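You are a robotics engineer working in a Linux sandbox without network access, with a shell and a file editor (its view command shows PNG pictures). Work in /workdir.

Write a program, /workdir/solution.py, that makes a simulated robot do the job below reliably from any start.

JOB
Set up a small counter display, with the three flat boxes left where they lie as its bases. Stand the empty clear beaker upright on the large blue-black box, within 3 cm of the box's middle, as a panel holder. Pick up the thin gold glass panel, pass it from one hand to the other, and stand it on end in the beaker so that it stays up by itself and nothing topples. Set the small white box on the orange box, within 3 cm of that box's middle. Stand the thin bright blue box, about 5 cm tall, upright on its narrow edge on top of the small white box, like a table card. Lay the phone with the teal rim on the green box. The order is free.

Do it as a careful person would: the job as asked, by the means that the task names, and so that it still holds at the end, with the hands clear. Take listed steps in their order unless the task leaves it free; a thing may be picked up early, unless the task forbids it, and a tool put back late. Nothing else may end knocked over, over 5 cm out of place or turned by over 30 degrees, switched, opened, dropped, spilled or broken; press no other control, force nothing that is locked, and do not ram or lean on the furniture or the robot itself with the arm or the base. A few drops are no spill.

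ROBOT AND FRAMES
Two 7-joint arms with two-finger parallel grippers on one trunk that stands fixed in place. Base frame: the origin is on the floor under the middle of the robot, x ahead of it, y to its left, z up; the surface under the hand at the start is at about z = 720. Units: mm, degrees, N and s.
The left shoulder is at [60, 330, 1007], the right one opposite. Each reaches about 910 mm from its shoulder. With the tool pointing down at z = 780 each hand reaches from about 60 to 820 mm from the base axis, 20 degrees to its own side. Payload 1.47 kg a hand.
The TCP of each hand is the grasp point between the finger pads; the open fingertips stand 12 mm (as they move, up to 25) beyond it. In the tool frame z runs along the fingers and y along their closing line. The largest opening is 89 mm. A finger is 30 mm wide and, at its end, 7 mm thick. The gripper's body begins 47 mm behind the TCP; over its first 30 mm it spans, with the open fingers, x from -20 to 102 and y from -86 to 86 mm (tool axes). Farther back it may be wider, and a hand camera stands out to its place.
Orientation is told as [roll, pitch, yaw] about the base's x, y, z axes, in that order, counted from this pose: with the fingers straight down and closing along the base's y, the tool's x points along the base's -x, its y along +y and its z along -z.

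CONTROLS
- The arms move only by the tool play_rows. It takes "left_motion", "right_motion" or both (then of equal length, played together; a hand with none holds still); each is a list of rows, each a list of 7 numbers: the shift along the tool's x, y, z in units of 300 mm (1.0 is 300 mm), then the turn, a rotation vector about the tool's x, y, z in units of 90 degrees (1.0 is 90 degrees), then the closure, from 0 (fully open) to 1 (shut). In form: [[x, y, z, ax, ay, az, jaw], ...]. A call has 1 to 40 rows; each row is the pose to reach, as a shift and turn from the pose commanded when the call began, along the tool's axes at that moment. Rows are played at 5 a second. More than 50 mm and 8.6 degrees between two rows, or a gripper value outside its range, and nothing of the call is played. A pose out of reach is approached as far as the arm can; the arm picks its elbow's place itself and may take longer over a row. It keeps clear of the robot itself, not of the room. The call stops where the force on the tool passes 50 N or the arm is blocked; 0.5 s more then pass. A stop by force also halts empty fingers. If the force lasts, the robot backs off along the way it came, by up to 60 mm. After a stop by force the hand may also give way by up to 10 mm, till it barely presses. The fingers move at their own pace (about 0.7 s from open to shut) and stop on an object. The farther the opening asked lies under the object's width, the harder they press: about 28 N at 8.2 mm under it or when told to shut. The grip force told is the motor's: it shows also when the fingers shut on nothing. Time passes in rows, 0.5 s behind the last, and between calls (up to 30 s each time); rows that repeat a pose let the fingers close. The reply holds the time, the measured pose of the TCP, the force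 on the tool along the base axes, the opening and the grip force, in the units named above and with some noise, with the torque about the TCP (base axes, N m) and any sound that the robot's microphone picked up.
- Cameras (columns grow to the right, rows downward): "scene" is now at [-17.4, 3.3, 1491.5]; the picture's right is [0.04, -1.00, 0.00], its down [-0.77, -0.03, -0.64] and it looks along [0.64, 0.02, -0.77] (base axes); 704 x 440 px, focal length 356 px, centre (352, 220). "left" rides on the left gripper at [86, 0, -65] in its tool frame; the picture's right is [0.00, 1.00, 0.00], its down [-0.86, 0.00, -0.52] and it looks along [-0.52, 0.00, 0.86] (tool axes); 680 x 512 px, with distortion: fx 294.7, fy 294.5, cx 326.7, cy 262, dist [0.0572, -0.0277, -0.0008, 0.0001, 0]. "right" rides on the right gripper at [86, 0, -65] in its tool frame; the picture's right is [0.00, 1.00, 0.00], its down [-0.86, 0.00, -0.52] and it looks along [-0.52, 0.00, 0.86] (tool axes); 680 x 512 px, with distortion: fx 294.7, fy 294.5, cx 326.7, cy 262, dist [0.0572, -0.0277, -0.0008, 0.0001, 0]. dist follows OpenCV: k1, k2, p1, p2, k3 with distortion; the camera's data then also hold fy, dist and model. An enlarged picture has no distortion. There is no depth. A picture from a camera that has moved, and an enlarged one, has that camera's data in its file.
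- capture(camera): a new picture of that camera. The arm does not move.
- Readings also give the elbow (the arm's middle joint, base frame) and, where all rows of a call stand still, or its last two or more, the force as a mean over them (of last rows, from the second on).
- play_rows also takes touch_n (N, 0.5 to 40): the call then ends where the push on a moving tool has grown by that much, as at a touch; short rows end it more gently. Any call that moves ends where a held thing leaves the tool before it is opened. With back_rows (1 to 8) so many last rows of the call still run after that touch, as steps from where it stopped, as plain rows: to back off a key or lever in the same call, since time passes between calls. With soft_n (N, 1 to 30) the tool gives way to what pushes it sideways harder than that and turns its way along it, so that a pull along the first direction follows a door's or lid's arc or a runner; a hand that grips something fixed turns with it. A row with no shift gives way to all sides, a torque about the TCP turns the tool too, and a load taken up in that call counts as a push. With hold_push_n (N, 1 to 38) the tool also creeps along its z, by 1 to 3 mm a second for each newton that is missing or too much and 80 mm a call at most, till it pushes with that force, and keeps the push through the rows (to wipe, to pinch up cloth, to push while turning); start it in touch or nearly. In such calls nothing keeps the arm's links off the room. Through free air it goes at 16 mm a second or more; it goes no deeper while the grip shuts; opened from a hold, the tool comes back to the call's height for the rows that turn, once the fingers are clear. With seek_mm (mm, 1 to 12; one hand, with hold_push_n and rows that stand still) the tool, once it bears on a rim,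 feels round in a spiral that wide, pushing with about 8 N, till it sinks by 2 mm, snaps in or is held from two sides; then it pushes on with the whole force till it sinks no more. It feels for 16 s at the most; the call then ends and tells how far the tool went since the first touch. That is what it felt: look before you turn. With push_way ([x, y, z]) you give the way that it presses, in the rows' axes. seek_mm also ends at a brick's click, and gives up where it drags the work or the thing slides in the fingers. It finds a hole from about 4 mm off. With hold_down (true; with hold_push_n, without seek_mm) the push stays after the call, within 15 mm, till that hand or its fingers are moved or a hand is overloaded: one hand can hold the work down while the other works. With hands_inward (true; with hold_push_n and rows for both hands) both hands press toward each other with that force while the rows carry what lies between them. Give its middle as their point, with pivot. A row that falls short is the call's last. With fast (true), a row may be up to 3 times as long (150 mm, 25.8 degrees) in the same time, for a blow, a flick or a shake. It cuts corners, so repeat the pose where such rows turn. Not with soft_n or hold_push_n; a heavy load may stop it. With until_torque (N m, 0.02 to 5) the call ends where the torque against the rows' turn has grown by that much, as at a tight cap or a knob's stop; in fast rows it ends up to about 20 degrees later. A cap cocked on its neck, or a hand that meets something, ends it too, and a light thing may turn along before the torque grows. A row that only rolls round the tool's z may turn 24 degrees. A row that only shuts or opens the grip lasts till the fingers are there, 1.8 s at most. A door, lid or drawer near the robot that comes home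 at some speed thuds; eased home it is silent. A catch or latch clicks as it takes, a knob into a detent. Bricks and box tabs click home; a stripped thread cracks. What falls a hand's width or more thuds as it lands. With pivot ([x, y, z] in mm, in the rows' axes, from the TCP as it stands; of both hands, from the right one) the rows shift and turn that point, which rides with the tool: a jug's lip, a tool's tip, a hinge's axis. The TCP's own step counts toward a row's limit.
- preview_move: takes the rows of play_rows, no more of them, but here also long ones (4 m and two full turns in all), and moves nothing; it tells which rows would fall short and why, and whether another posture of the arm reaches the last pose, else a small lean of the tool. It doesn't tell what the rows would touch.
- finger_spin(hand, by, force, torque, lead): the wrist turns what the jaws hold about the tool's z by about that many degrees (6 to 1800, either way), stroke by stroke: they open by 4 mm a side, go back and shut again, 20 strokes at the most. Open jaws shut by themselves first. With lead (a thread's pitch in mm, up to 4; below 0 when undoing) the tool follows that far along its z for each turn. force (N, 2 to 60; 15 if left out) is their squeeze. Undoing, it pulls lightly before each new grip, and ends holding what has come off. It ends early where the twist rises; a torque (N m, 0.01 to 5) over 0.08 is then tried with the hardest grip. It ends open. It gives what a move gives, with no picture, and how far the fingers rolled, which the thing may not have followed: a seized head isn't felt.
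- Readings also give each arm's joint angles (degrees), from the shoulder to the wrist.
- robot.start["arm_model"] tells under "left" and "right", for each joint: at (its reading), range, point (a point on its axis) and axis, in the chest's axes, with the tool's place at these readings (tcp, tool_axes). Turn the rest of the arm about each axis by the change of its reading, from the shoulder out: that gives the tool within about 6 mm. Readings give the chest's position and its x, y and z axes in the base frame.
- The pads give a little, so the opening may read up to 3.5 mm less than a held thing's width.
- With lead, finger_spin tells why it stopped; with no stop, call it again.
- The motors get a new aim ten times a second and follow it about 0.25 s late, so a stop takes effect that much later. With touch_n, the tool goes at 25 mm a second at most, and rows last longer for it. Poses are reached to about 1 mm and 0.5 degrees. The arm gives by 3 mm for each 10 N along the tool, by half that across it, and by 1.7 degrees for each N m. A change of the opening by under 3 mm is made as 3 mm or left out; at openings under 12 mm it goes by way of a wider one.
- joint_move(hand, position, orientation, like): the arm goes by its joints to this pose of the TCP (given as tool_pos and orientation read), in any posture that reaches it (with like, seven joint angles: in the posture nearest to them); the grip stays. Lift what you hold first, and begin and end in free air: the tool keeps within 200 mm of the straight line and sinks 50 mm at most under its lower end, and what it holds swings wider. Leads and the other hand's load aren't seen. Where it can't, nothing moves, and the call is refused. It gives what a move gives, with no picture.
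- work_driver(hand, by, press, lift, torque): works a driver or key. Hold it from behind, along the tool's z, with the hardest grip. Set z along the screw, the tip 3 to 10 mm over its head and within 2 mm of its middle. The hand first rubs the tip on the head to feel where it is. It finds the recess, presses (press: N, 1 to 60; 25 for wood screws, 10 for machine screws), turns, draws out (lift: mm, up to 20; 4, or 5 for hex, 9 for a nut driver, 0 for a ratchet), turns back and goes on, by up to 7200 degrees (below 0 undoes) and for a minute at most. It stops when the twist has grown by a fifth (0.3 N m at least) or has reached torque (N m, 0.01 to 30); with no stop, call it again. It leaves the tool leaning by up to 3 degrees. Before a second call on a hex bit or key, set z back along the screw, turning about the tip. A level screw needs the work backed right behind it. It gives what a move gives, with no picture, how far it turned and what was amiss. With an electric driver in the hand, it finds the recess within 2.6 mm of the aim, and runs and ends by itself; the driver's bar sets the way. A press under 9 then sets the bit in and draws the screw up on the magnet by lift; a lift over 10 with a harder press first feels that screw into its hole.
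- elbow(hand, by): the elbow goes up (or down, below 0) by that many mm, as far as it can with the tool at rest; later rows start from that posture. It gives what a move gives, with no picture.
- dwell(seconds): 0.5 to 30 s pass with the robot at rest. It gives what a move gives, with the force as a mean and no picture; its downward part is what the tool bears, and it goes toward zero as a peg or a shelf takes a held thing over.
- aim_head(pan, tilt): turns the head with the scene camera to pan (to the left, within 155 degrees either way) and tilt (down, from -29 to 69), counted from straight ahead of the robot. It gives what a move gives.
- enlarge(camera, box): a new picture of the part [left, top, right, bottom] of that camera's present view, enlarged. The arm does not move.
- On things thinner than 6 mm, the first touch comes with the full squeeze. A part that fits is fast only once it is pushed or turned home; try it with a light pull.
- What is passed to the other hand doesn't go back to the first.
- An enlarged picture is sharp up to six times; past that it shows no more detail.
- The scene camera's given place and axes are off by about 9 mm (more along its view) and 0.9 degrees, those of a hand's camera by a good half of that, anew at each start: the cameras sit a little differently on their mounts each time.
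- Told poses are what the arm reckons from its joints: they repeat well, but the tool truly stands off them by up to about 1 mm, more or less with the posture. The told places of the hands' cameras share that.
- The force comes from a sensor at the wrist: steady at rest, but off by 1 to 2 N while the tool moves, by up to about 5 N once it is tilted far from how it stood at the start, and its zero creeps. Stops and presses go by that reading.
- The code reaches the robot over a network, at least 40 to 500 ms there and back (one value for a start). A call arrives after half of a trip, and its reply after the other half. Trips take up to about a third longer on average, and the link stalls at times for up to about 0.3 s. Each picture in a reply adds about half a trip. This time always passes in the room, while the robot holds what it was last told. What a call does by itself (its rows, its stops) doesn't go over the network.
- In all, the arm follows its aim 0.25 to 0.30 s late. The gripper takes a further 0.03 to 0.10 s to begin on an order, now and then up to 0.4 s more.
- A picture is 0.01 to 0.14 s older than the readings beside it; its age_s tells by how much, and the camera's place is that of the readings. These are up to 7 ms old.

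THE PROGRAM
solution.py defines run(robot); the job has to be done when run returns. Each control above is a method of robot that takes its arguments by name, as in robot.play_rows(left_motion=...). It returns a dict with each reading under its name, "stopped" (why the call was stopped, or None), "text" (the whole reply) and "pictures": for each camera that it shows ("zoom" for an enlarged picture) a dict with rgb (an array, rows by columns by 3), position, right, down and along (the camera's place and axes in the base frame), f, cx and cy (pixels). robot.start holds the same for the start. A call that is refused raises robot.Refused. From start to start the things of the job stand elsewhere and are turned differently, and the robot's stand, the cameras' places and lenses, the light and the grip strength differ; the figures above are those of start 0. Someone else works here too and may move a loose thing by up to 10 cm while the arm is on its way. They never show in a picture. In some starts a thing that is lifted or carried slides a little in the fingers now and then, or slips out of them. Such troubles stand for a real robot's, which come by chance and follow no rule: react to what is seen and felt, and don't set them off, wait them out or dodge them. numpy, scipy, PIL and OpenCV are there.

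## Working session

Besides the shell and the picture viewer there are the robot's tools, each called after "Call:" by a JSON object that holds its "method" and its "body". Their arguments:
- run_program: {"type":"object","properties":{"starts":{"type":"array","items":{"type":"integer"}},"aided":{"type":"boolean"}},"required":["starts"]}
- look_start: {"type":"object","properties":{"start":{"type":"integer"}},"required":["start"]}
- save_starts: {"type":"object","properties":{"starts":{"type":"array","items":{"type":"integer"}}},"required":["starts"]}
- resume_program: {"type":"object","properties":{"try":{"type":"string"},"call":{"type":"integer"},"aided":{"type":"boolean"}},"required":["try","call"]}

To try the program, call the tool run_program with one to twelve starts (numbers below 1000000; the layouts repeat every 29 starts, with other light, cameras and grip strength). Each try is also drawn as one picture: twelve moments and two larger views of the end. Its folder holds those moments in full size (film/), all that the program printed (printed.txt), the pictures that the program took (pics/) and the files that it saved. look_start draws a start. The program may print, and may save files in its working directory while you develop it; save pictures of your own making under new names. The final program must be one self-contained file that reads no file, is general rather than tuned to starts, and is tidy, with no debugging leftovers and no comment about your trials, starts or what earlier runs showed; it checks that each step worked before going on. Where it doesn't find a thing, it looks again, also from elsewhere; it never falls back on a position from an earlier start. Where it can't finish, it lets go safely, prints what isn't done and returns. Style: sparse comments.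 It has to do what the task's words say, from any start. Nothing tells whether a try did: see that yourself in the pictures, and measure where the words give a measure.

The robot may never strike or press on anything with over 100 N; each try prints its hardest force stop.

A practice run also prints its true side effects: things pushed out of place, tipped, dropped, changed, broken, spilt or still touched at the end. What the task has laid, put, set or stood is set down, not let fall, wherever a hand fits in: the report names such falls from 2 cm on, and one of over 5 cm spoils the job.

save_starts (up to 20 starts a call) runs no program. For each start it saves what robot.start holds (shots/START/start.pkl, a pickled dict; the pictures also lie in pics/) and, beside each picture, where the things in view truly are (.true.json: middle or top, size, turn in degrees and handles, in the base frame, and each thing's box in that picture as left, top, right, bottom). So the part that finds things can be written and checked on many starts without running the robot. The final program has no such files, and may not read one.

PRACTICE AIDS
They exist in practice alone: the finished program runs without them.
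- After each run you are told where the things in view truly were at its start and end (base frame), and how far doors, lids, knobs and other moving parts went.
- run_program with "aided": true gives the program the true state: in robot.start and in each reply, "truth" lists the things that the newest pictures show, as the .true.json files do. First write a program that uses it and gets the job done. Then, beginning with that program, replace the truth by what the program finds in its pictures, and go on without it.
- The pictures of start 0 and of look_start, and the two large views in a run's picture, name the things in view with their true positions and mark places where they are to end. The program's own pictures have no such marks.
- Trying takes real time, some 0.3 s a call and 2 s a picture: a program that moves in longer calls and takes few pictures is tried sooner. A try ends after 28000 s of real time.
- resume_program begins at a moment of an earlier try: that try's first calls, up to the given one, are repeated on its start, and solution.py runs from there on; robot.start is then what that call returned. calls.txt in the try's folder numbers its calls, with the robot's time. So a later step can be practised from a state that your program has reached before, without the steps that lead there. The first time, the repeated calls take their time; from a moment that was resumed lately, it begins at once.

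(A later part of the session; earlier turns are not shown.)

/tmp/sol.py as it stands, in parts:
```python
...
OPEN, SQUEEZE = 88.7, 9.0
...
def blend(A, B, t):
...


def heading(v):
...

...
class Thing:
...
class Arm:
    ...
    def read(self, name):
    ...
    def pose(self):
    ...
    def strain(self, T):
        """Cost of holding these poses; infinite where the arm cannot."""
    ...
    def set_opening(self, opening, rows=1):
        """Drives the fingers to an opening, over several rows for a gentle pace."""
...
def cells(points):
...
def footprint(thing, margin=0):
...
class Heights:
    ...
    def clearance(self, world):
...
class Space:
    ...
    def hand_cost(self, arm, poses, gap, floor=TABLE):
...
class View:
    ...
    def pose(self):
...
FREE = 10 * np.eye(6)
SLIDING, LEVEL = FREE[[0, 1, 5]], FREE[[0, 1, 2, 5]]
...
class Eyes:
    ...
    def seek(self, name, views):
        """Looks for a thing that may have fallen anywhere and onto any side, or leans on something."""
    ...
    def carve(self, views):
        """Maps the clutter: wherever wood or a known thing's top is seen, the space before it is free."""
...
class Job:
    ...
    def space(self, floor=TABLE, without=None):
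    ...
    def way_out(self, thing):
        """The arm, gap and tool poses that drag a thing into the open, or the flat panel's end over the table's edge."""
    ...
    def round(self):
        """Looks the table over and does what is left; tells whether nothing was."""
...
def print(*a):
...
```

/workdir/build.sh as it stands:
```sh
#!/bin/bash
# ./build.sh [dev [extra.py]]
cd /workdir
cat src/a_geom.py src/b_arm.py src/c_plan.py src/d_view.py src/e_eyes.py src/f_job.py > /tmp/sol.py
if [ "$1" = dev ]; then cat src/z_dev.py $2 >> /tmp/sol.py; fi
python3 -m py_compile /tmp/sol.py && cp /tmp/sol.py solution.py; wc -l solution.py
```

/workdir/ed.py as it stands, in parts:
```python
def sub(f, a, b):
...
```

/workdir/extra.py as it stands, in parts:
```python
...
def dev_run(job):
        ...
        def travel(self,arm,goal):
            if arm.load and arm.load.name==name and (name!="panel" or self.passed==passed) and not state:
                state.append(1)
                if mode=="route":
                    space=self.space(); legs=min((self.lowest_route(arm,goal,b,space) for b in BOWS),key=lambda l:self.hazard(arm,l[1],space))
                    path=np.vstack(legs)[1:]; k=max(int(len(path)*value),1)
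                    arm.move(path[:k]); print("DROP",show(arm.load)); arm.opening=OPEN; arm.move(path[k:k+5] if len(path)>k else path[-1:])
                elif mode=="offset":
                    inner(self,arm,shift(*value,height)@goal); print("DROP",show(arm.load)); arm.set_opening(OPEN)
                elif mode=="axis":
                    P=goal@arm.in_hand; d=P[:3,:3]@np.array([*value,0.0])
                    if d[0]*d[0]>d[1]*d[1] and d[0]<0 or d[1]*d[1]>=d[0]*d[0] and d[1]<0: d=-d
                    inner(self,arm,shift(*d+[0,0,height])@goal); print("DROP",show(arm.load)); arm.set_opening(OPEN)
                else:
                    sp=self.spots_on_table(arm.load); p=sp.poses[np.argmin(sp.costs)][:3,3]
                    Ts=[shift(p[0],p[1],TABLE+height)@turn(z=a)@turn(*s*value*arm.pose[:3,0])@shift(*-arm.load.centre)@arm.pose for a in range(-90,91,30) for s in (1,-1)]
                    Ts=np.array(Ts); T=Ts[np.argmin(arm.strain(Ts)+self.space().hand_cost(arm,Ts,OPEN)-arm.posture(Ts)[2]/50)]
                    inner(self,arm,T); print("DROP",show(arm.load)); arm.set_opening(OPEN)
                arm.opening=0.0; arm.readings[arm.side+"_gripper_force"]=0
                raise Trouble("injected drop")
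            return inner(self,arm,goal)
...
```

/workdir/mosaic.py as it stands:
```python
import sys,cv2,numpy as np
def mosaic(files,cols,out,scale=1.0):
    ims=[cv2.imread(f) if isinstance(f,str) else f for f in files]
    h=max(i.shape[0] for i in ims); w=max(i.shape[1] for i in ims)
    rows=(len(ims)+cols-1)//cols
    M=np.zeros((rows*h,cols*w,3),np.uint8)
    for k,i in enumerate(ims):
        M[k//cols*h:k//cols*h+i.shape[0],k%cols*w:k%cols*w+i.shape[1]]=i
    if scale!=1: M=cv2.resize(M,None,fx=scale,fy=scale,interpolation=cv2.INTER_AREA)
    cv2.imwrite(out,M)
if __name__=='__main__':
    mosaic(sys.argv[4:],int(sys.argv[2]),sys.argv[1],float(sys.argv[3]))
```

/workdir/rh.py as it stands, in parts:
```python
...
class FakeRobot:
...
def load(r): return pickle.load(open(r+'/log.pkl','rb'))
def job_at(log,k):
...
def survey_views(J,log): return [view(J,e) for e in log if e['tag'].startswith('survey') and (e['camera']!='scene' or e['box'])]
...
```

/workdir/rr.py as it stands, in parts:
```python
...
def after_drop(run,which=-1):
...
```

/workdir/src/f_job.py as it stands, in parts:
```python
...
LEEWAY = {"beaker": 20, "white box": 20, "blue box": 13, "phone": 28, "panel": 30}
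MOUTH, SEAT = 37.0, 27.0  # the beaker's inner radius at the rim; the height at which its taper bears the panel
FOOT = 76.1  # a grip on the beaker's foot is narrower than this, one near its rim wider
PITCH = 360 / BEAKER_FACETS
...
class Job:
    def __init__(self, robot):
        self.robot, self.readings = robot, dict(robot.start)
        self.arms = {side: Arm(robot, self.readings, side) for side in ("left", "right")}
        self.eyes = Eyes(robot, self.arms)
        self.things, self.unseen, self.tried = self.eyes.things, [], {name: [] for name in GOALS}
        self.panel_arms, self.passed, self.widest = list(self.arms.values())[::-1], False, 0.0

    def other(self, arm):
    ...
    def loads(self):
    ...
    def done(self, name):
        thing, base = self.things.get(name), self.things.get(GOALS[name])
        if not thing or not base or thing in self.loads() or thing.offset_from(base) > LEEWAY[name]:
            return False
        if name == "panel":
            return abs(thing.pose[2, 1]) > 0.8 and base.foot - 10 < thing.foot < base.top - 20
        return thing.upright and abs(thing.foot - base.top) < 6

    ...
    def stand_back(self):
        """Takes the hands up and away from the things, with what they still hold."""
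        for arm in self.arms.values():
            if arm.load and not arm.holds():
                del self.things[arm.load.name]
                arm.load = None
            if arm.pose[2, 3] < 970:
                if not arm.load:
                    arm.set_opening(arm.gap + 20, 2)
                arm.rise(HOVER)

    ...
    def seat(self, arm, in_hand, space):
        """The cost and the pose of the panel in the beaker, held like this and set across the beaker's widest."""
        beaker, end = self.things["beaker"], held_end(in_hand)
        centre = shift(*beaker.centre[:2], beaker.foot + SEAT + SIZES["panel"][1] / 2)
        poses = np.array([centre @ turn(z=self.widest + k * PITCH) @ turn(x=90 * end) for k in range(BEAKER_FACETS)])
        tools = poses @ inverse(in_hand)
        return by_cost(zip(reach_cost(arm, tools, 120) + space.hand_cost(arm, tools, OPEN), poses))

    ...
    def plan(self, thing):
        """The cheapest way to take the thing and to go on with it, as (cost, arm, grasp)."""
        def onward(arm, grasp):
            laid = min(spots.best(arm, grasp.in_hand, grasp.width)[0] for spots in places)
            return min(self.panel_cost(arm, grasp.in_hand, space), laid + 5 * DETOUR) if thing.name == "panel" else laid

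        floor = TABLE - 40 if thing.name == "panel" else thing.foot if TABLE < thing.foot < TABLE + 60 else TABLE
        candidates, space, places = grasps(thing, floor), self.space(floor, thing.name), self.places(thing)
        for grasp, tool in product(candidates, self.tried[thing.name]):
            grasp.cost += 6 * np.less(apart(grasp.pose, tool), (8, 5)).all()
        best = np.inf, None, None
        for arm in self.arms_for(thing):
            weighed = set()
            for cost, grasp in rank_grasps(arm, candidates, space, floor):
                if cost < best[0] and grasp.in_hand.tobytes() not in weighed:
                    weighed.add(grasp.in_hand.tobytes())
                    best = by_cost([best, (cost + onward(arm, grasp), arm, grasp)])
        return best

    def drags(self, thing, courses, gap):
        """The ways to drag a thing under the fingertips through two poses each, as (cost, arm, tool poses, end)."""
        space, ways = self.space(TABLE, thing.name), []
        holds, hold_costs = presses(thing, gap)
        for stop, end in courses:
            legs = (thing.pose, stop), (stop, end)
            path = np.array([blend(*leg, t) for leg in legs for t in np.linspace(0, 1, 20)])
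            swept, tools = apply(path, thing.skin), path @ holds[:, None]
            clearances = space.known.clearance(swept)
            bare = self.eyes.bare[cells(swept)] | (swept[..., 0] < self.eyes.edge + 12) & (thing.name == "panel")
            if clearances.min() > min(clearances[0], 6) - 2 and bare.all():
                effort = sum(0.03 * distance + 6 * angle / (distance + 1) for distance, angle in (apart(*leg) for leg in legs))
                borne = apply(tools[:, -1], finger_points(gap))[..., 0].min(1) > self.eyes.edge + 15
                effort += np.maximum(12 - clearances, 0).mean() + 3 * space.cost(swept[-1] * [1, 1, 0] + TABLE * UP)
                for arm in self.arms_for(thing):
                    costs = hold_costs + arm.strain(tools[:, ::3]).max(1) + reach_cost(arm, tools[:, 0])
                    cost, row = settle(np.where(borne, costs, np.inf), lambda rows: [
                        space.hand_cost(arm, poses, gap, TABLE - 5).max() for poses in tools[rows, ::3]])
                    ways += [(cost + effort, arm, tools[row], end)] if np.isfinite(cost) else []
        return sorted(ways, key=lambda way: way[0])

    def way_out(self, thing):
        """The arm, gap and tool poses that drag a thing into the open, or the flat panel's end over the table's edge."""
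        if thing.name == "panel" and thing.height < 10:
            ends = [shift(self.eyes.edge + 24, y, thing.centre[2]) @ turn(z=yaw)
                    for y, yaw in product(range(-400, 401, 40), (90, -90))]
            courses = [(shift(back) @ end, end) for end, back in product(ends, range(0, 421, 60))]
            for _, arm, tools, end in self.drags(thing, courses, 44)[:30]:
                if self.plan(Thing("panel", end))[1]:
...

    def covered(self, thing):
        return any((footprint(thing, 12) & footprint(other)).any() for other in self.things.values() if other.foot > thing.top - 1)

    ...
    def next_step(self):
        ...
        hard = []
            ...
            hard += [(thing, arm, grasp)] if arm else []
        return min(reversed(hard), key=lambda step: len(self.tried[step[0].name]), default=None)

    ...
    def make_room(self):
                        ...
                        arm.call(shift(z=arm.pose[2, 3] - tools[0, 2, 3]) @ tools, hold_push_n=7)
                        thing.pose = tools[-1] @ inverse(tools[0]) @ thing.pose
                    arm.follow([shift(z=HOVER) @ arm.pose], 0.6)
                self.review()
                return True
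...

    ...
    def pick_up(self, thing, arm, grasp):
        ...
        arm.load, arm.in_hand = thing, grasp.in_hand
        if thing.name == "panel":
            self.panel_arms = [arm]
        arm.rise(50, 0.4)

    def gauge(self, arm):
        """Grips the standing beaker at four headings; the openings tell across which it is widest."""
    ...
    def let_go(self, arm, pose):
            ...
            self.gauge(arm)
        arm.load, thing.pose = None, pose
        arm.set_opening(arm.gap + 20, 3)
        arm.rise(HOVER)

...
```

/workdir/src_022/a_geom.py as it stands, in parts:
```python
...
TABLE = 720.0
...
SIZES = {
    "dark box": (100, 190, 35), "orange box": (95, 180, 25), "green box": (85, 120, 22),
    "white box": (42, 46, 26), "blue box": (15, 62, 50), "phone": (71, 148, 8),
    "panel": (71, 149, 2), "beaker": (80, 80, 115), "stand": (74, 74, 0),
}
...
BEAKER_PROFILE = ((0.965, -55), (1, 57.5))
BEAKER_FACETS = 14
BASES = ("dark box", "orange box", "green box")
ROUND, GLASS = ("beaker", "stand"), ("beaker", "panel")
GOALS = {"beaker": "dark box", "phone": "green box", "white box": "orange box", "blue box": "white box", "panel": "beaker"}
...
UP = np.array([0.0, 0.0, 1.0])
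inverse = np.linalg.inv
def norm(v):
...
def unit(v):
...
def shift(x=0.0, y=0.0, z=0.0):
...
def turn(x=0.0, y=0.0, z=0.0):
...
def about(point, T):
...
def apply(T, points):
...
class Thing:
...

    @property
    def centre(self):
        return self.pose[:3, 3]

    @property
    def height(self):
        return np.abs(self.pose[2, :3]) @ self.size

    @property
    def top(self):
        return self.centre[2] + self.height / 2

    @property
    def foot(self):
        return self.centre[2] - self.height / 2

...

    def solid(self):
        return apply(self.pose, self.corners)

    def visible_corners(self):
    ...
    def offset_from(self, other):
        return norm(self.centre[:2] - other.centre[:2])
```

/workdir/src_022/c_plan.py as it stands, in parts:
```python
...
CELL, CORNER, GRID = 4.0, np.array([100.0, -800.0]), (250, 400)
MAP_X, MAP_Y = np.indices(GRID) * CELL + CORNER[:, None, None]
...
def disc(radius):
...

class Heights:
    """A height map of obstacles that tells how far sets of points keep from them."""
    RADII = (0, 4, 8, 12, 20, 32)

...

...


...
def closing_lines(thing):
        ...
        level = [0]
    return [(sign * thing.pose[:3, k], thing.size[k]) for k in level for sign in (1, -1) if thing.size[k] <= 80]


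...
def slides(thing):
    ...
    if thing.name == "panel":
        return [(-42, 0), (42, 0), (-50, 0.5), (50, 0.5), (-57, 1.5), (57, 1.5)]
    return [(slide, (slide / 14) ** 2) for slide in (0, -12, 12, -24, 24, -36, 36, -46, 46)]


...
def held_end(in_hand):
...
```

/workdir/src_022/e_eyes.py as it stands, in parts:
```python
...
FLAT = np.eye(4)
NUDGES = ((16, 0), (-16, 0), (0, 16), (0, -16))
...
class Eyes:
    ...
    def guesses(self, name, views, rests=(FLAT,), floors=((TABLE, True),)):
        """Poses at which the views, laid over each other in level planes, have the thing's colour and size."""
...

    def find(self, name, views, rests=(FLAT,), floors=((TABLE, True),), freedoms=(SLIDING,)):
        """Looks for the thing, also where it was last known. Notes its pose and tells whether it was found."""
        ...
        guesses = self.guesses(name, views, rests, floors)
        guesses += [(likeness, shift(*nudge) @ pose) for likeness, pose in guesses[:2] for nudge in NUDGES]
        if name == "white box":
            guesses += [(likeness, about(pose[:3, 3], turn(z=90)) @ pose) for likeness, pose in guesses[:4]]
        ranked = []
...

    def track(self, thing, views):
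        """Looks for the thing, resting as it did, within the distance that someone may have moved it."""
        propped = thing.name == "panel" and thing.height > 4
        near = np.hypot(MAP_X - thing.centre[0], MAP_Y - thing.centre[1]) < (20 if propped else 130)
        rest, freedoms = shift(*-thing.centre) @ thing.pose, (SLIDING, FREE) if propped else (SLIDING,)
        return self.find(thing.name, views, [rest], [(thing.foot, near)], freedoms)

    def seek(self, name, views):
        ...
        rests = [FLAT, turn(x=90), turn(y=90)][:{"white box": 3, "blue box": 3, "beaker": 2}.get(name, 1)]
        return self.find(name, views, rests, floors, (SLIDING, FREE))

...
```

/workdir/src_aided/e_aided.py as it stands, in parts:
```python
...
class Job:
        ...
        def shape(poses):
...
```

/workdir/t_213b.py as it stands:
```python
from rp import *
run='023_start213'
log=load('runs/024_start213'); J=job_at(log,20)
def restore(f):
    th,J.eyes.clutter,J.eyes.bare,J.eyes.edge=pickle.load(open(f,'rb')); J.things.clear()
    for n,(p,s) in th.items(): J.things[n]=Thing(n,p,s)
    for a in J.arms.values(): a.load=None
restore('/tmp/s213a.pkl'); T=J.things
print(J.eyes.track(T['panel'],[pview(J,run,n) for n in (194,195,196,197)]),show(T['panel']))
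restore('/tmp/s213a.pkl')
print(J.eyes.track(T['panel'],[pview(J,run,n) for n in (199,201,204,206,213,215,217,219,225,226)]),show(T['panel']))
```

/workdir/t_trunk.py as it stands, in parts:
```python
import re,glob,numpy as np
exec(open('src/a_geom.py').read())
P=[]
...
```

```bash
cd /workdir; cat > /tmp/e1.py <<'EOF'
import sys; sys.path.insert(0,'/workdir')
from ed import sub
sub('a_geom.py','''    def solid(self):
        return apply(self.pose, self.corners)
''','''    @property
    def on_end(self):
        return abs(self.pose[2, 1]) > 0.8

    def drop_level(self):
        """Takes it to rest on the table, on the face that is lowest."""
        k = np.argmax(abs(self.pose[2, :3]))
        axis = self.pose[:3, k] * np.sign(self.pose[2, k])
        self.pose = about(self.centre, turn(*np.degrees(np.arccos(min(axis[2], 1))) * unit(np.cross(axis, UP)))) @ self.pose
        self.pose = shift(z=TABLE - self.foot) @ self.pose

    def solid(self):
        return apply(self.pose, self.corners)
''')
sub('a_geom.py','''BEAKER_FACETS = 14
''','''BEAKER_FACETS = 14
MOUTH, SEAT = 37.0, 27.0  # the beaker's inner radius at the rim; the height at which its taper bears the panel
''')
sub('f_job.py','''MOUTH, SEAT = 37.0, 27.0  # the beaker's inner radius at the rim; the height at which its taper bears the panel
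''','')
sub('a_geom.py','''        return norm(self.centre[:2] - other.centre[:2])
''','''        return norm(self.centre[:2] - other.centre[:2])


def seated(beaker, yaw, end=1):
    """The pose of the panel that stands in the beaker with this end up."""
    return shift(*beaker.centre[:2], beaker.foot + SEAT + SIZES["panel"][1] / 2) @ turn(z=yaw) @ turn(x=90 * end)
''')
sub('f_job.py','''        beaker, end = self.things["beaker"], held_end(in_hand)
        centre = shift(*beaker.centre[:2], beaker.foot + SEAT + SIZES["panel"][1] / 2)
        poses = np.array([centre @ turn(z=self.widest + k * PITCH) @ turn(x=90 * end) for k in range(BEAKER_FACETS)])
''','''        poses = np.array([seated(self.things["beaker"], self.widest + k * PITCH, held_end(in_hand)) for k in range(BEAKER_FACETS)])
''')
# grasps of a panel that stands on end
sub('c_plan.py','''for sign in (1, -1) if thing.size[k] <= 80]''','''for sign in (1, -1) if 5 < thing.size[k] <= 80]''')
sub('c_plan.py','''        return [(-42, 0), (42, 0), (-50, 0.5), (50, 0.5), (-57, 1.5), (57, 1.5)]''',
 '''        return [(0, 0)] if thing.on_end else [(-42, 0), (42, 0), (-50, 0.5), (50, 0.5), (-57, 1.5), (57, 1.5)]''')
# finding
sub('e_eyes.py','''    def find(self, name, views, rests=(FLAT,), floors=((TABLE, True),), freedoms=(SLIDING,)):''',
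 '''    def find(self, name, views, rests=(FLAT,), floors=((TABLE, True),), freedoms=(SLIDING,), hints=()):''')
sub('e_eyes.py','''        guesses += [(likeness, shift(*nudge) @ pose) for likeness, pose in guesses[:2] for nudge in NUDGES]
''','''        guesses += [(likeness, shift(*nudge) @ pose) for likeness, pose in guesses[:2] for nudge in NUDGES]
        guesses += [(0.3, pose) for pose in hints]
''')
sub('e_eyes.py','''        """Looks for the thing, resting as it did, within the distance that someone may have moved it."""
        propped = thing.name == "panel" and thing.height > 4
        near = np.hypot(MAP_X - thing.centre[0], MAP_Y - thing.centre[1]) < (20 if propped else 130)
''','''        """Looks for the thing, resting as it did, as far as someone may have moved it without its resting otherwise."""
        propped = thing.name == "panel" and thing.height > 4
        stacked = TABLE + 4 < thing.foot < TABLE + 60
        near = np.hypot(MAP_X - thing.centre[0], MAP_Y - thing.centre[1]) < (20 if propped or stacked else 130)
''')
sub('e_eyes.py','''        return self.find(name, views, rests, floors, (SLIDING, FREE))''',
'''        hints = [seated(self.things["beaker"], yaw) for yaw in range(0, 180, 15) if name == "panel" and "beaker" in self.things]
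        return self.find(name, views, rests, floors, (SLIDING, FREE), hints)''')
# job
sub('f_job.py','''        self.things, self.unseen, self.tried = self.eyes.things, [], {name: [] for name in GOALS}
''','''        self.things, self.unseen, self.fallen, self.tried = self.eyes.things, [], set(), {name: [] for name in GOALS}
''')
sub('f_job.py','''        thing, base = self.things.get(name), self.things.get(GOALS[name])
        if not thing or not base or thing in self.loads() or thing.offset_from(base) > LEEWAY[name]:
            return False
        if name == "panel":
            return abs(thing.pose[2, 1]) > 0.8 and''','''        """Whether the thing is in its place and was set down there; one that fell there is to be set anew."""
        thing, base = self.things.get(name), self.things.get(GOALS[name])
        if not thing or not base or thing in self.loads() or name in self.fallen or thing.offset_from(base) > LEEWAY[name]:
            return False
        if name == "panel":
            return thing.on_end and''')
sub('f_job.py','''                del self.things[arm.load.name]
''','''                self.fallen.add(self.things.pop(arm.load.name).name)
''')
sub('f_job.py','''        arm.load, thing.pose = None, pose
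''','''        arm.load, thing.pose = None, pose
        self.fallen.discard(thing.name)
''')
sub('f_job.py','''        floor = TABLE - 40 if thing.name == "panel" else thing.foot if TABLE < thing.foot < TABLE + 60 else TABLE
''','''        if thing.name == "panel":
            floor = TABLE - 40 if thing.foot < TABLE + 5 else TABLE
        else:
            floor = thing.foot if TABLE < thing.foot < TABLE + 60 else TABLE
''')
sub('f_job.py','''        return min(reversed(hard), key=lambda step: len(self.tried[step[0].name]), default=None)''',
'''        return min(reversed(hard), key=lambda step: len(self.tried[step[0].name]) + 3 * self.covered(step[0]), default=None)''')
sub('f_job.py','''                        thing.pose = tools[-1] @ inverse(tools[0]) @ thing.pose
''','''                        thing.pose = tools[-1] @ inverse(tools[0]) @ thing.pose
                        thing.drop_level()
''')
EOF
python3 /tmp/e1.py && python3 t_213.py 2>&1 | tail -8 | cut -c1-200; python3 t_213b.py | cut -c1-200
```

```text
True phone [721.9, -18.5, 724.0] yaw -16 tilt 0.0 foot 720.0
True
panel [725.6, -49.8, 729.0] yaw 39 tilt 0.0 foot 728.0
phone covered True (np.float64(19.513857039236278), <rh.Arm object at 0x7f0147242ad0>)
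panel covered False (np.float64(10.069660428949332), <rh.Arm object at 0x7f0147242ad0>)
True True
['panel [652.5, -141.3, 722.2] yaw 67 tilt 1.6 foot 719.9', 'phone [716.2, -5.2, 722.7] yaw 1 tilt 1.7 foot 717.4']
(inf, None) True 4.5502729415893555
False panel [725.6, -49.8, 729.0] yaw 39 tilt 0.0 foot 728.0
False panel [725.6, -49.8, 729.0] yaw 39 tilt 0.0 foot 728.0
```

```bash
cd /workdir; cat > mk_states.py <<'EOF'
from rh import *
out={}
for r in sorted(glob.glob('runs/016_*')+glob.glob('runs/019_*')+glob.glob('runs/024_*')):
    log=load(r); k0=max(k for k,e in enumerate(log) if e['tag'].startswith('survey'))+1
    J=job_at(log,k0); J.eyes.carve(survey_views(J,log))
    k=next((k for k,e in enumerate(log) if e['tag'].startswith('pass_panel')),None)
    if k is None: continue
    out[r[5:]]=(log[k]['things'],J.eyes.clutter,J.eyes.bare,J.eyes.edge,log[-1]['readings'])
pickle.dump(out,open('/tmp/states.pkl','wb')); print(len(out))
EOF
python3 mk_states.py
cat > t_lanes.py <<'EOF'
from rh import *
S=pickle.load(open('/tmp/states.pkl','rb'))
def state(key):
    th,cl,bare,edge,readings=S[key]; f=FakeRobot(); f.start=dict(readings); J=Job(f)
    for n,(p,s) in th.items(): J.things[n]=Thing(n,p.copy(),s)
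    J.eyes.clutter,J.eyes.bare,J.eyes.edge=cl,bare,edge; return J
def scenario(i):
    rng=np.random.default_rng(i); key=sorted(S)[i%len(S)]; J=state(key); pot=J.things['stand'].centre; sp=J.space(TABLE,'panel')
    while True:
        p=shift(rng.uniform(J.eyes.edge+70,pot[0]+20),pot[1]+rng.uniform(-170,230),721)@turn(z=rng.uniform(0,360)); t=Thing('panel',p)
        if sp.known.clearance(t.solid()[None])[0]>0 and not (footprint(t)&(sp.known.maps[0]>0)).any(): break
    J.things['panel']=t; J.passed=bool(rng.integers(2)); J.panel_arms=[J.arms['left' if J.passed else 'right']]; J.tried['panel'].append(shift(*pot))
    return key,J,t
def picture(J,trail):
    im=np.dstack([J.eyes.bare*120]*3).astype(np.uint8); im[J.eyes.clutter>0]=(0,0,200)
    for t,c in [(t,(0,255,0)) for t in J.things.values()]+[(Thing('panel',p),(0,255,255)) for p in trail]:
        cv2.polylines(im,[cv2.convexHull(np.stack(cells(t.solid())[::-1],1).astype(np.int32))],True,c)
    return cv2.resize(im[::-1,::-1][45:205,85:315],None,fx=2,fy=2,interpolation=cv2.INTER_NEAREST)
if __name__=='__main__':
  for i in eval(sys.argv[1]):
    key,J,t=scenario(i); trail=[t.pose]; t0=time.time(); res='LONG'
    for k in range(5):
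        w=J.way_out(t)
        if not w: res='STUCK'; break
        arm,gap,tools=w; J.tried['panel'].append(tools[0]); t.pose=tools[-1]@inverse(tools[0])@t.pose; trail.append(t.pose)
        if gap==44: res='ok'; break
    print(i,key,J.panel_arms[0].side,res,len(trail)-1,[p[:2,3].round().astype(int).tolist() for p in trail],f'{time.time()-t0:.0f}s',flush=True)
    cv2.imwrite(f'/tmp/lane{i}.png',picture(J,trail))
EOF
(python3 t_lanes.py "range(0,96,2)" > o1.txt 2>&1 &  python3 t_lanes.py "range(1,96,2)" > o2.txt 2>&1; wait); cat o1.txt o2.txt | awk '{print $4,$5}' | sort | uniq -c; cat o1.txt o2.txt | grep -v " ok 1" | cut -c1-170
```

```text
28
      7 LONG 5
     26 STUCK 0
     54 ok 1
      6 ok 2
      2 ok 3
      1 ok 5
4 016_start124 left LONG 5 [[648, 139], [655, 184], [663, 228], [686, 267], [720, 296], [678, 311]] 8s
10 016_start143 left STUCK 0 [[786, -188]] 1s
14 019_start19 left ok 5 [[722, 67], [679, 82], [637, 67], [672, 38], [629, 22], [424, -160]] 9s
20 024_start213 right STUCK 0 [[725, -250]] 1s
24 024_start225 right STUCK 0 [[709, -186]] 1s
28 016_start10 left STUCK 0 [[739, -291]] 1s
34 016_start139 left ok 2 [[452, 101], [474, 62], [280, -200]] 3s
40 019_start11 right ok 3 [[661, 108], [626, 137], [614, 68], [372, -80]] 5s
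42 019_start19 left STUCK 0 [[700, -182]] 1s
44 019_start22 right STUCK 0 [[740, -156]] 1s
46 019_start8 right STUCK 0 [[769, -188]] 1s
48 024_start213 left STUCK 0 [[785, -291]] 1s
50 024_start223 right LONG 5 [[728, 115], [694, 86], [671, 125], [649, 164], [641, 208], [663, 169]] 7s
56 016_start10 left STUCK 0 [[710, -314]] 1s
62 016_start139 right LONG 5 [[523, 30], [531, 74], [539, 119], [494, 119], [471, 80], [479, 35]] 8s
68 019_start11 right LONG 5 [[626, 221], [649, 182], [671, 143], [706, 115], [748, 99], [714, 128]] 7s
70 019_start19 right STUCK 0 [[789, 76]] 1s
72 019_start22 right STUCK 0 [[696, -218]] 1s
76 024_start213 right STUCK 0 [[708, -289]] 1s
80 024_start225 right STUCK 0 [[663, -213]] 1s
84 016_start10 right STUCK 0 [[762, -229]] 1s
86 016_start119 right STUCK 0 [[528, -199]] 1s
90 016_start139 right ok 3 [[447, 4], [492, 4], [534, 19], [280, -200]] 6s
92 016_start141 right STUCK 0 [[618, -190]] 1s
94 016_start143 right ok 2 [[655, 84], [689, 55], [420, -200]] 3s
1 016_start116 left ok 2 [[588, 161], [611, 200], [372, 160]] 3s
13 019_start13 left LONG 5 [[754, 171], [762, 216], [770, 260], [736, 289], [743, 333], [709, 362]] 8s
15 019_start2 right ok 2 [[699, 107], [721, 68], [420, -160]] 3s
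23 024_start224 left ok 2 [[601, 37], [578, 76], [328, -160]] 3s
27 024_start228 left STUCK 0 [[650, -93]] 1s
29 016_start116 left STUCK 0 [[622, -127]] 1s
31 016_start122 right STUCK 0 [[767, -143]] 1s
41 019_start13 right STUCK 0 [[784, 136]] 1s
47 019_start9 right LONG 5 [[714, 30], [722, 75], [757, 46], [722, 107], [756, 78], [722, 107]] 7s
49 024_start217 right LONG 5 [[677, 178], [654, 217], [620, 245], [654, 217], [620, 245], [654, 217]] 6s
53 024_start226 left STUCK 0 [[627, -229]] 1s
57 016_start116 right STUCK 0 [[632, -191]] 1s
61 016_start138 right STUCK 0 [[750, 160]] 1s
69 019_start13 right ok 2 [[660, 40], [637, 1], [420, -40]] 3s
73 019_start5 left STUCK 0 [[708, -189]] 1s
79 024_start224 right STUCK 0 [[674, -191]] 1s
93 016_start142 left STUCK 0 [[778, -202]] 1s
```

```bash
cd /workdir; cat > lanes_pic.py <<'EOF'
import cv2,sys,numpy as np
ims=[]
for i in sys.argv[1:]:
    im=cv2.imread(f'/tmp/lane{i}.png'); cv2.putText(im,i,(5,18),0,.6,(255,255,255),2); ims.append(im)
ims+=[np.zeros_like(ims[0])]*(-len(ims)%4)
cv2.imwrite('v/m.png',np.vstack([np.hstack(ims[i:i+4]) for i in range(0,len(ims),4)]))
EOF
python3 lanes_pic.py 4 50 62 68 13 47 49 14 20 24 86 92 27 29 70 41
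```

```text
(no output)
```

View /workdir/v/m.png

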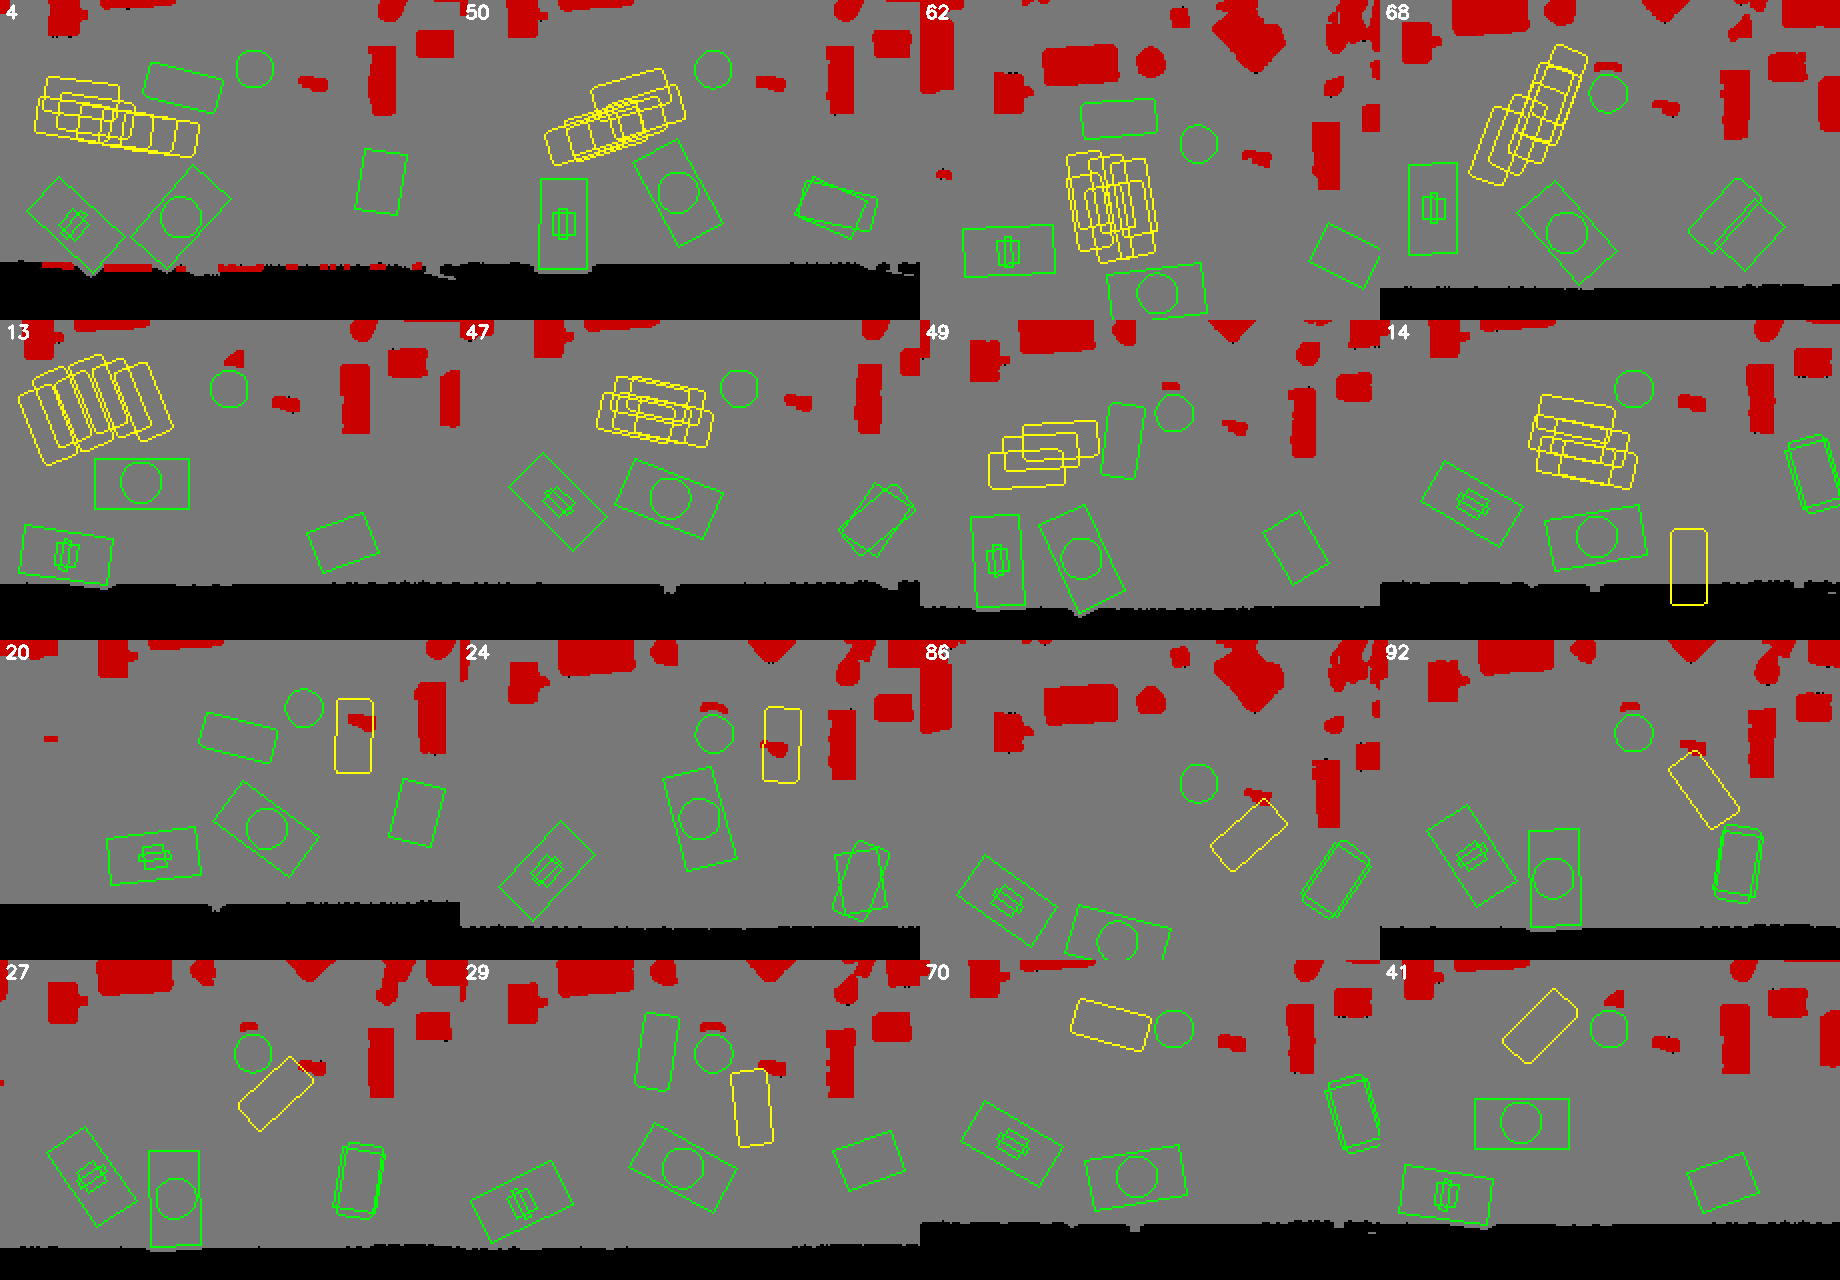

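```bash
cd /workdir; cat > /tmp/e2.py <<'EOF'
import sys; sys.path.insert(0,'/workdir')
from ed import sub
sub('c_plan.py','''class Heights:
''','''def drag_lengths(name, free, goal):
    """Gives a function that tells how far a flat thing has to be dragged over free cells, from a pose to a goal cell."""
    shapes = [footprint(Thing(name, shift(*CORNER + 25 * CELL) @ turn(z=yaw)))[:51, :51] for yaw in range(0, 180, 15)]
    fits = np.dstack([cv2.erode(free.astype(np.uint8), shape.astype(np.uint8)) for shape in shapes])
    reached, lengths = fits * goal[..., None], np.zeros(fits.shape)
    for step in range(200):
        turned = (np.roll(reached, 1, 2) | np.roll(reached, -1, 2)) * (step % 3 == 0)
        reached = (cv2.dilate(reached, disc(1)) | turned.astype(np.uint8)) & fits
        lengths += CELL * (1 - reached)
    return lambda pose: lengths[cells(pose[:3, 3])][round(heading(pose[:3, 0]) / 15) % len(shapes)]


class Heights:
''')
sub('f_job.py','''    def drags(self, thing, courses, gap):
''','''    def slipway(self, thing):
        """The cells over which a thing may be dragged."""
        return (self.eyes.bare > 0) | footprint(thing, 8) | (MAP_X < self.eyes.edge + 12) & (thing.name == "panel")

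    def drags(self, thing, courses, gap):
''')
sub('f_job.py','''        space, ways = self.space(TABLE, thing.name), []
''','''        space, slipway, ways = self.space(TABLE, thing.name), self.slipway(thing), []
''')
sub('f_job.py','''            bare = self.eyes.bare[cells(swept)] | (swept[..., 0] < self.eyes.edge + 12) & (thing.name == "panel")
            if clearances.min() > min(clearances[0], 6) - 2 and bare.all():
''','''            if clearances.min() > min(clearances[0], 6) - 2 and slipway[cells(swept)].all():
''')
s=open('src/f_job.py').read()
a=s.index('    def way_out('); b=s.index('    def covered(')
s=s[:a]+'''    def short_drags(self, thing, spins, gap):
        ends = [shift(*far * turn(z=yaw)[:3, 0]) @ about(thing.centre, turn(z=spin)) @ thing.pose
                for yaw, far, spin in product(range(0, 360, 20), (45, 70, 95, 120, 160), spins)]
        return self.drags(thing, [(blend(thing.pose, end, 0.5), end) for end in ends
                                  if all(norm((end - tool)[:2, 3]) > 40 for tool in self.tried[thing.name])], gap)

    def way_out(self, thing):
        """The arm, gap and tool poses that drag a thing into the open, or the flat panel on toward the table's edge."""
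        if thing.name != "panel" or thing.height > 10:
            return next(((arm, 14, tools) for _, arm, tools, _ in self.short_drags(thing, (0,), 14)), None)
        ends = [shift(self.eyes.edge + 24, y, thing.centre[2]) @ turn(z=yaw) for y, yaw in product(range(-400, 401, 40), (90, -90))]
        courses = [(shift(back) @ end, end) for end, back in product(ends, range(0, 421, 60))]
        for _, arm, tools, end in self.drags(thing, courses, 44)[:30]:
            if self.plan(Thing("panel", end))[1]:
                return arm, 44, tools
        free = self.slipway(thing) & (self.space(TABLE, "panel").known.maps[1] == 0)
        rest = drag_lengths("panel", free, (MAP_X < self.eyes.edge + 24) & (abs(MAP_Y) < 300))
        ways = sorted(self.short_drags(thing, (0, -30, 30, -60, 60), 44), key=lambda way: way[0] + rest(way[3]) / 10)
        return next(((arm, 44, tools) for _, arm, tools, _ in ways), None)

'''+s[b:]
open('src/f_job.py','w').write(s)
EOF
python3 /tmp/e2.py; sed -i "s/if gap==44: res='ok'; break/if t.centre[0]<J.eyes.edge+30: res='ok'; break/" t_lanes.py
(python3 t_lanes.py "range(0,96,2)" > o1.txt 2>&1 &  python3 t_lanes.py "range(1,96,2)" > o2.txt 2>&1; wait); cat o1.txt o2.txt | awk '{print $4,$5}' | sort | uniq -c; cat o1.txt o2.txt | grep -v " ok 1" | cut -c1-170
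```

```text
      3 LONG 5
      8 STUCK 0
     68 ok 1
     15 ok 2
      2 ok 3
4 016_start124 left ok 2 [[648, 139], [620, -18], [420, -120]] 6s
10 016_start143 left STUCK 0 [[786, -188]] 3s
14 019_start19 left ok 2 [[722, 67], [642, -72], [424, -240]] 9s
28 016_start10 left STUCK 0 [[739, -291]] 3s
34 016_start139 left ok 2 [[452, 101], [459, 57], [280, -200]] 6s
40 019_start11 right ok 2 [[661, 108], [581, -30], [372, -80]] 7s
44 019_start22 right ok 2 [[740, -156], [590, -210], [372, -200]] 8s
48 024_start213 left STUCK 0 [[785, -291]] 3s
50 024_start223 right LONG 5 [[728, 115], [675, 160], [640, 189], [682, 173], [648, 202], [690, 187]] 17s
56 016_start10 left STUCK 0 [[710, -314]] 3s
62 016_start139 right ok 3 [[523, 30], [463, 134], [368, 134], [279, 166]] 14s
68 019_start11 right ok 2 [[626, 221], [581, 221], [372, 240]] 6s
70 019_start19 right STUCK 0 [[789, 76]] 3s
84 016_start10 right ok 2 [[762, -229], [602, -229], [424, -240]] 4s
90 016_start139 right LONG 5 [[447, 4], [434, 73], [477, 88], [469, 44], [448, -75], [427, -193]] 24s
94 016_start143 right ok 2 [[655, 84], [715, -20], [420, -280]] 5s
1 016_start116 left ok 2 [[588, 161], [546, 176], [372, 160]] 6s
13 019_start13 left ok 3 [[754, 171], [738, 78], [615, -25], [420, -80]] 11s
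15 019_start2 right ok 2 [[699, 107], [619, -31], [420, -120]] 6s
23 024_start224 left ok 2 [[601, 37], [528, -24], [328, -160]] 8s
41 019_start13 right STUCK 0 [[784, 136]] 3s
47 019_start9 right ok 2 [[714, 30], [634, -108], [420, -240]] 6s
49 024_start217 right LONG 5 [[677, 178], [617, 281], [582, 310], [617, 281], [582, 310], [617, 281]] 15s
53 024_start226 left ok 2 [[627, -229], [467, -229], [280, -200]] 5s
61 016_start138 right STUCK 0 [[750, 160]] 3s
69 019_start13 right ok 2 [[660, 40], [537, -63], [420, -40]] 6s
73 019_start5 left ok 2 [[708, -189], [595, -230], [420, -200]] 4s
93 016_start142 left STUCK 0 [[778, -202]] 3s
```

```bash
cd /workdir; cat > t_cases.py <<'EOF'
from rr import *
def show(t): return f"{t.name} {t.centre.round(1).tolist()} yaw {heading(t.pose[:3,0]):.0f} tilt {np.degrees(np.arccos(min(abs(t.pose[2,2]),1))):.1f} foot {t.foot:.1f}"
for run,w,side,passed in (('021_start32',0,'left',True),('021_start37',-1,'left',True),('021_start37',-2,'left',True),('021_start23',-1,'left',True),('021_start23',-2,'left',True),('020_start2',0,'left',True),('021_start39',0,'right',False)):
    J,views,T,g=after_drop(run,w); J.things.pop('panel',None); t0=time.time()
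    ok=J.eyes.seek('panel',views); print(run,w,len(views),ok,ok and show(J.things['panel']),T['panel']['centre'],T['panel']['yaw'],T['panel']['tilt'],f'{time.time()-t0:.0f}s')
    if ok:
        J.panel_arms=[J.arms[side]]; J.passed=passed; t=J.things['panel']; c,arm,gr=J.plan(t)
        print('   plan',c,gr and (gr.pose[:3,3].round(),gr.pose[:3,2].round(2),gr.cost))
        if not arm:
            w=J.way_out(t); print('   drag',w and (w[1],w[2][0][:3,3].round(),w[2][-1][:3,3].round()))
EOF
python3 t_cases.py 2>&1 | cut -c1-200
```

```text
021_start32 0 10 True panel [399.1, 23.4, 743.1] yaw -50 tilt 19.5 foot 718.7 [399.0, 25.0, 742.0] -138.0 18 3s
   plan inf None
   drag (14, array([408.,  29., 796.]), array([474.,   5., 796.]))
021_start37 -1 10 True panel [485.9, 92.4, 857.0] yaw 37 tilt 87.6 foot 782.3 [487.0, 94.0, 856.0] -60.0 92 3s
   plan 0.0 (array([487.,  90., 929.]), array([-0.02,  0.04, -1.  ]), 0.0)
021_start37 -2 10 True panel [485.9, 93.0, 857.1] yaw 37 tilt 87.8 foot 782.6 [487.0, 94.0, 856.0] -60.0 92 3s
   plan 0.0 (array([488.,  91., 929.]), array([-0.02,  0.03, -1.  ]), 0.0)
021_start23 -1 10 True panel [329.0, -19.3, 858.3] yaw 98 tilt 85.0 foot 783.9 [330.0, -18.0, 857.0] -172.0 86 3s
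   plan 0.0 (array([323., -20., 930.]), array([ 0.09,  0.01, -1.  ]), 0.0)
021_start23 -2 10 False False [330.0, -18.0, 857.0] -172.0 86 3s
020_start2 0 10 True panel [539.2, -56.3, 741.8] yaw -7 tilt 15.8 foot 720.0 [539.0, -56.0, 742.0] 83.0 16 3s
   plan inf None
   drag (14, array([539., -56., 789.]), array([ 527., -125.,  789.]))
021_start39 0 10 True panel [655.7, 69.9, 726.2] yaw 41 tilt 2.9 foot 721.2 [654.0, 69.0, 726.0] 131.0 3 3s
   plan inf None
   drag (14, array([656.,  59., 760.]), array([639., 153., 760.]))
```

```bash
cd /workdir; python3 - <<'EOF'
s=open('mkinject.py').read()
s=s.replace('''                elif mode=="axis":''','''                elif mode=="onto":
                    o=self.things[value[0]]; c=o.pose@shift(value[1],value[2])
                    Ts=np.array([shift(c[0,3],c[1,3],o.top+height)@turn(z=heading(o.pose[:3,0])+a+d)@inverse(arm.in_hand) for a in (value[3],value[3]+180) for d in (0,-10,10,-20,20)])
                    T=Ts[np.argmin(arm.strain(Ts)+np.minimum(self.space().hand_cost(arm,Ts,OPEN),50)+np.array([0,1,1,2,2]*2))]
                    inner(self,arm,T); print("DROP",show(arm.load)); arm.set_opening(OPEN)
                elif mode=="axis":''')
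open('mkinject.py','w').write(s)
EOF
python3 mkinject.py "{10:('panel',False,'onto',('phone',0,10,60),60), 14:('panel',False,'onto',('phone',10,-20,30),60), 1:('phone',0,'offset',(3,3),25), 4:('beaker',0,'offset',(0,0),-10), 6:('white box',0,'offset',(3,-3),15), 7:('blue box',0,'offset',(0,0),-22), 37:('panel',True,'offset',(0,0),0), 16:('panel',True,'offset',(0,0),0), 32:('panel',True,'route',0.5,0), 35:('panel',True,'route',0.75,0), 39:('panel',False,'route',0.5,0), 19:('panel',False,'onto',('stand',-110,110,90),20)}"; head -c 900 extra.py; echo; ./build.sh dev extra.py; python3 fake.py 3 10 | cut -c1-200
```

```text
SCEN={(358, 158, 1110): ('panel', False, 'onto', ('phone', 0, 10, 60), 60), (405, 223, 1049): ('panel', False, 'onto', ('phone', 10, -20, 30), 60), (350, 176, 1144): ('phone', 0, 'offset', (3, 3), 25), (417, 201, 1076): ('beaker', 0, 'offset', (0, 0), -10), (392, 246, 1109): ('white box', 0, 'offset', (3, -3), 15), (415, 205, 1050): ('blue box', 0, 'offset', (0, 0), -22), (377, 269, 1080): ('panel', True, 'offset', (0, 0), 0), (355, 166, 1141): ('panel', True, 'offset', (0, 0), 0), (330, 210, 1152): ('panel', True, 'route', 0.5, 0), (402, 229, 1051): ('panel', True, 'route', 0.75, 0), (369, 132, 1126): ('panel', False, 'route', 0.5, 0), (344, 186, 1106): ('panel', False, 'onto', ('stand', -110, 110, 90), 20)}
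def dev_run(job):
    here=np.array(job.readings["left_tool_pos"])
    scen=[s for k,s in SCEN.items() if norm(here-k)<3]
    print("scenario",scen)
    if scen:
        name,passed
1657 solution.py
3 | beake l 0.0 (0.0)   | phone l 4.0 (2.6)   | white l 0.5 (0.2)   | blue  l 0.8 (0.0)   | panel r 2.8 (0.2)  t 228 cpu 7
10 | beake r 0.1 (0.0)   | white l 0.2 (0.2)   | blue  l 0.2 (0.0)   | panel r 11.5 (6.8)  | phone r 9.3 (0.9)   t 239 cpu 6
```

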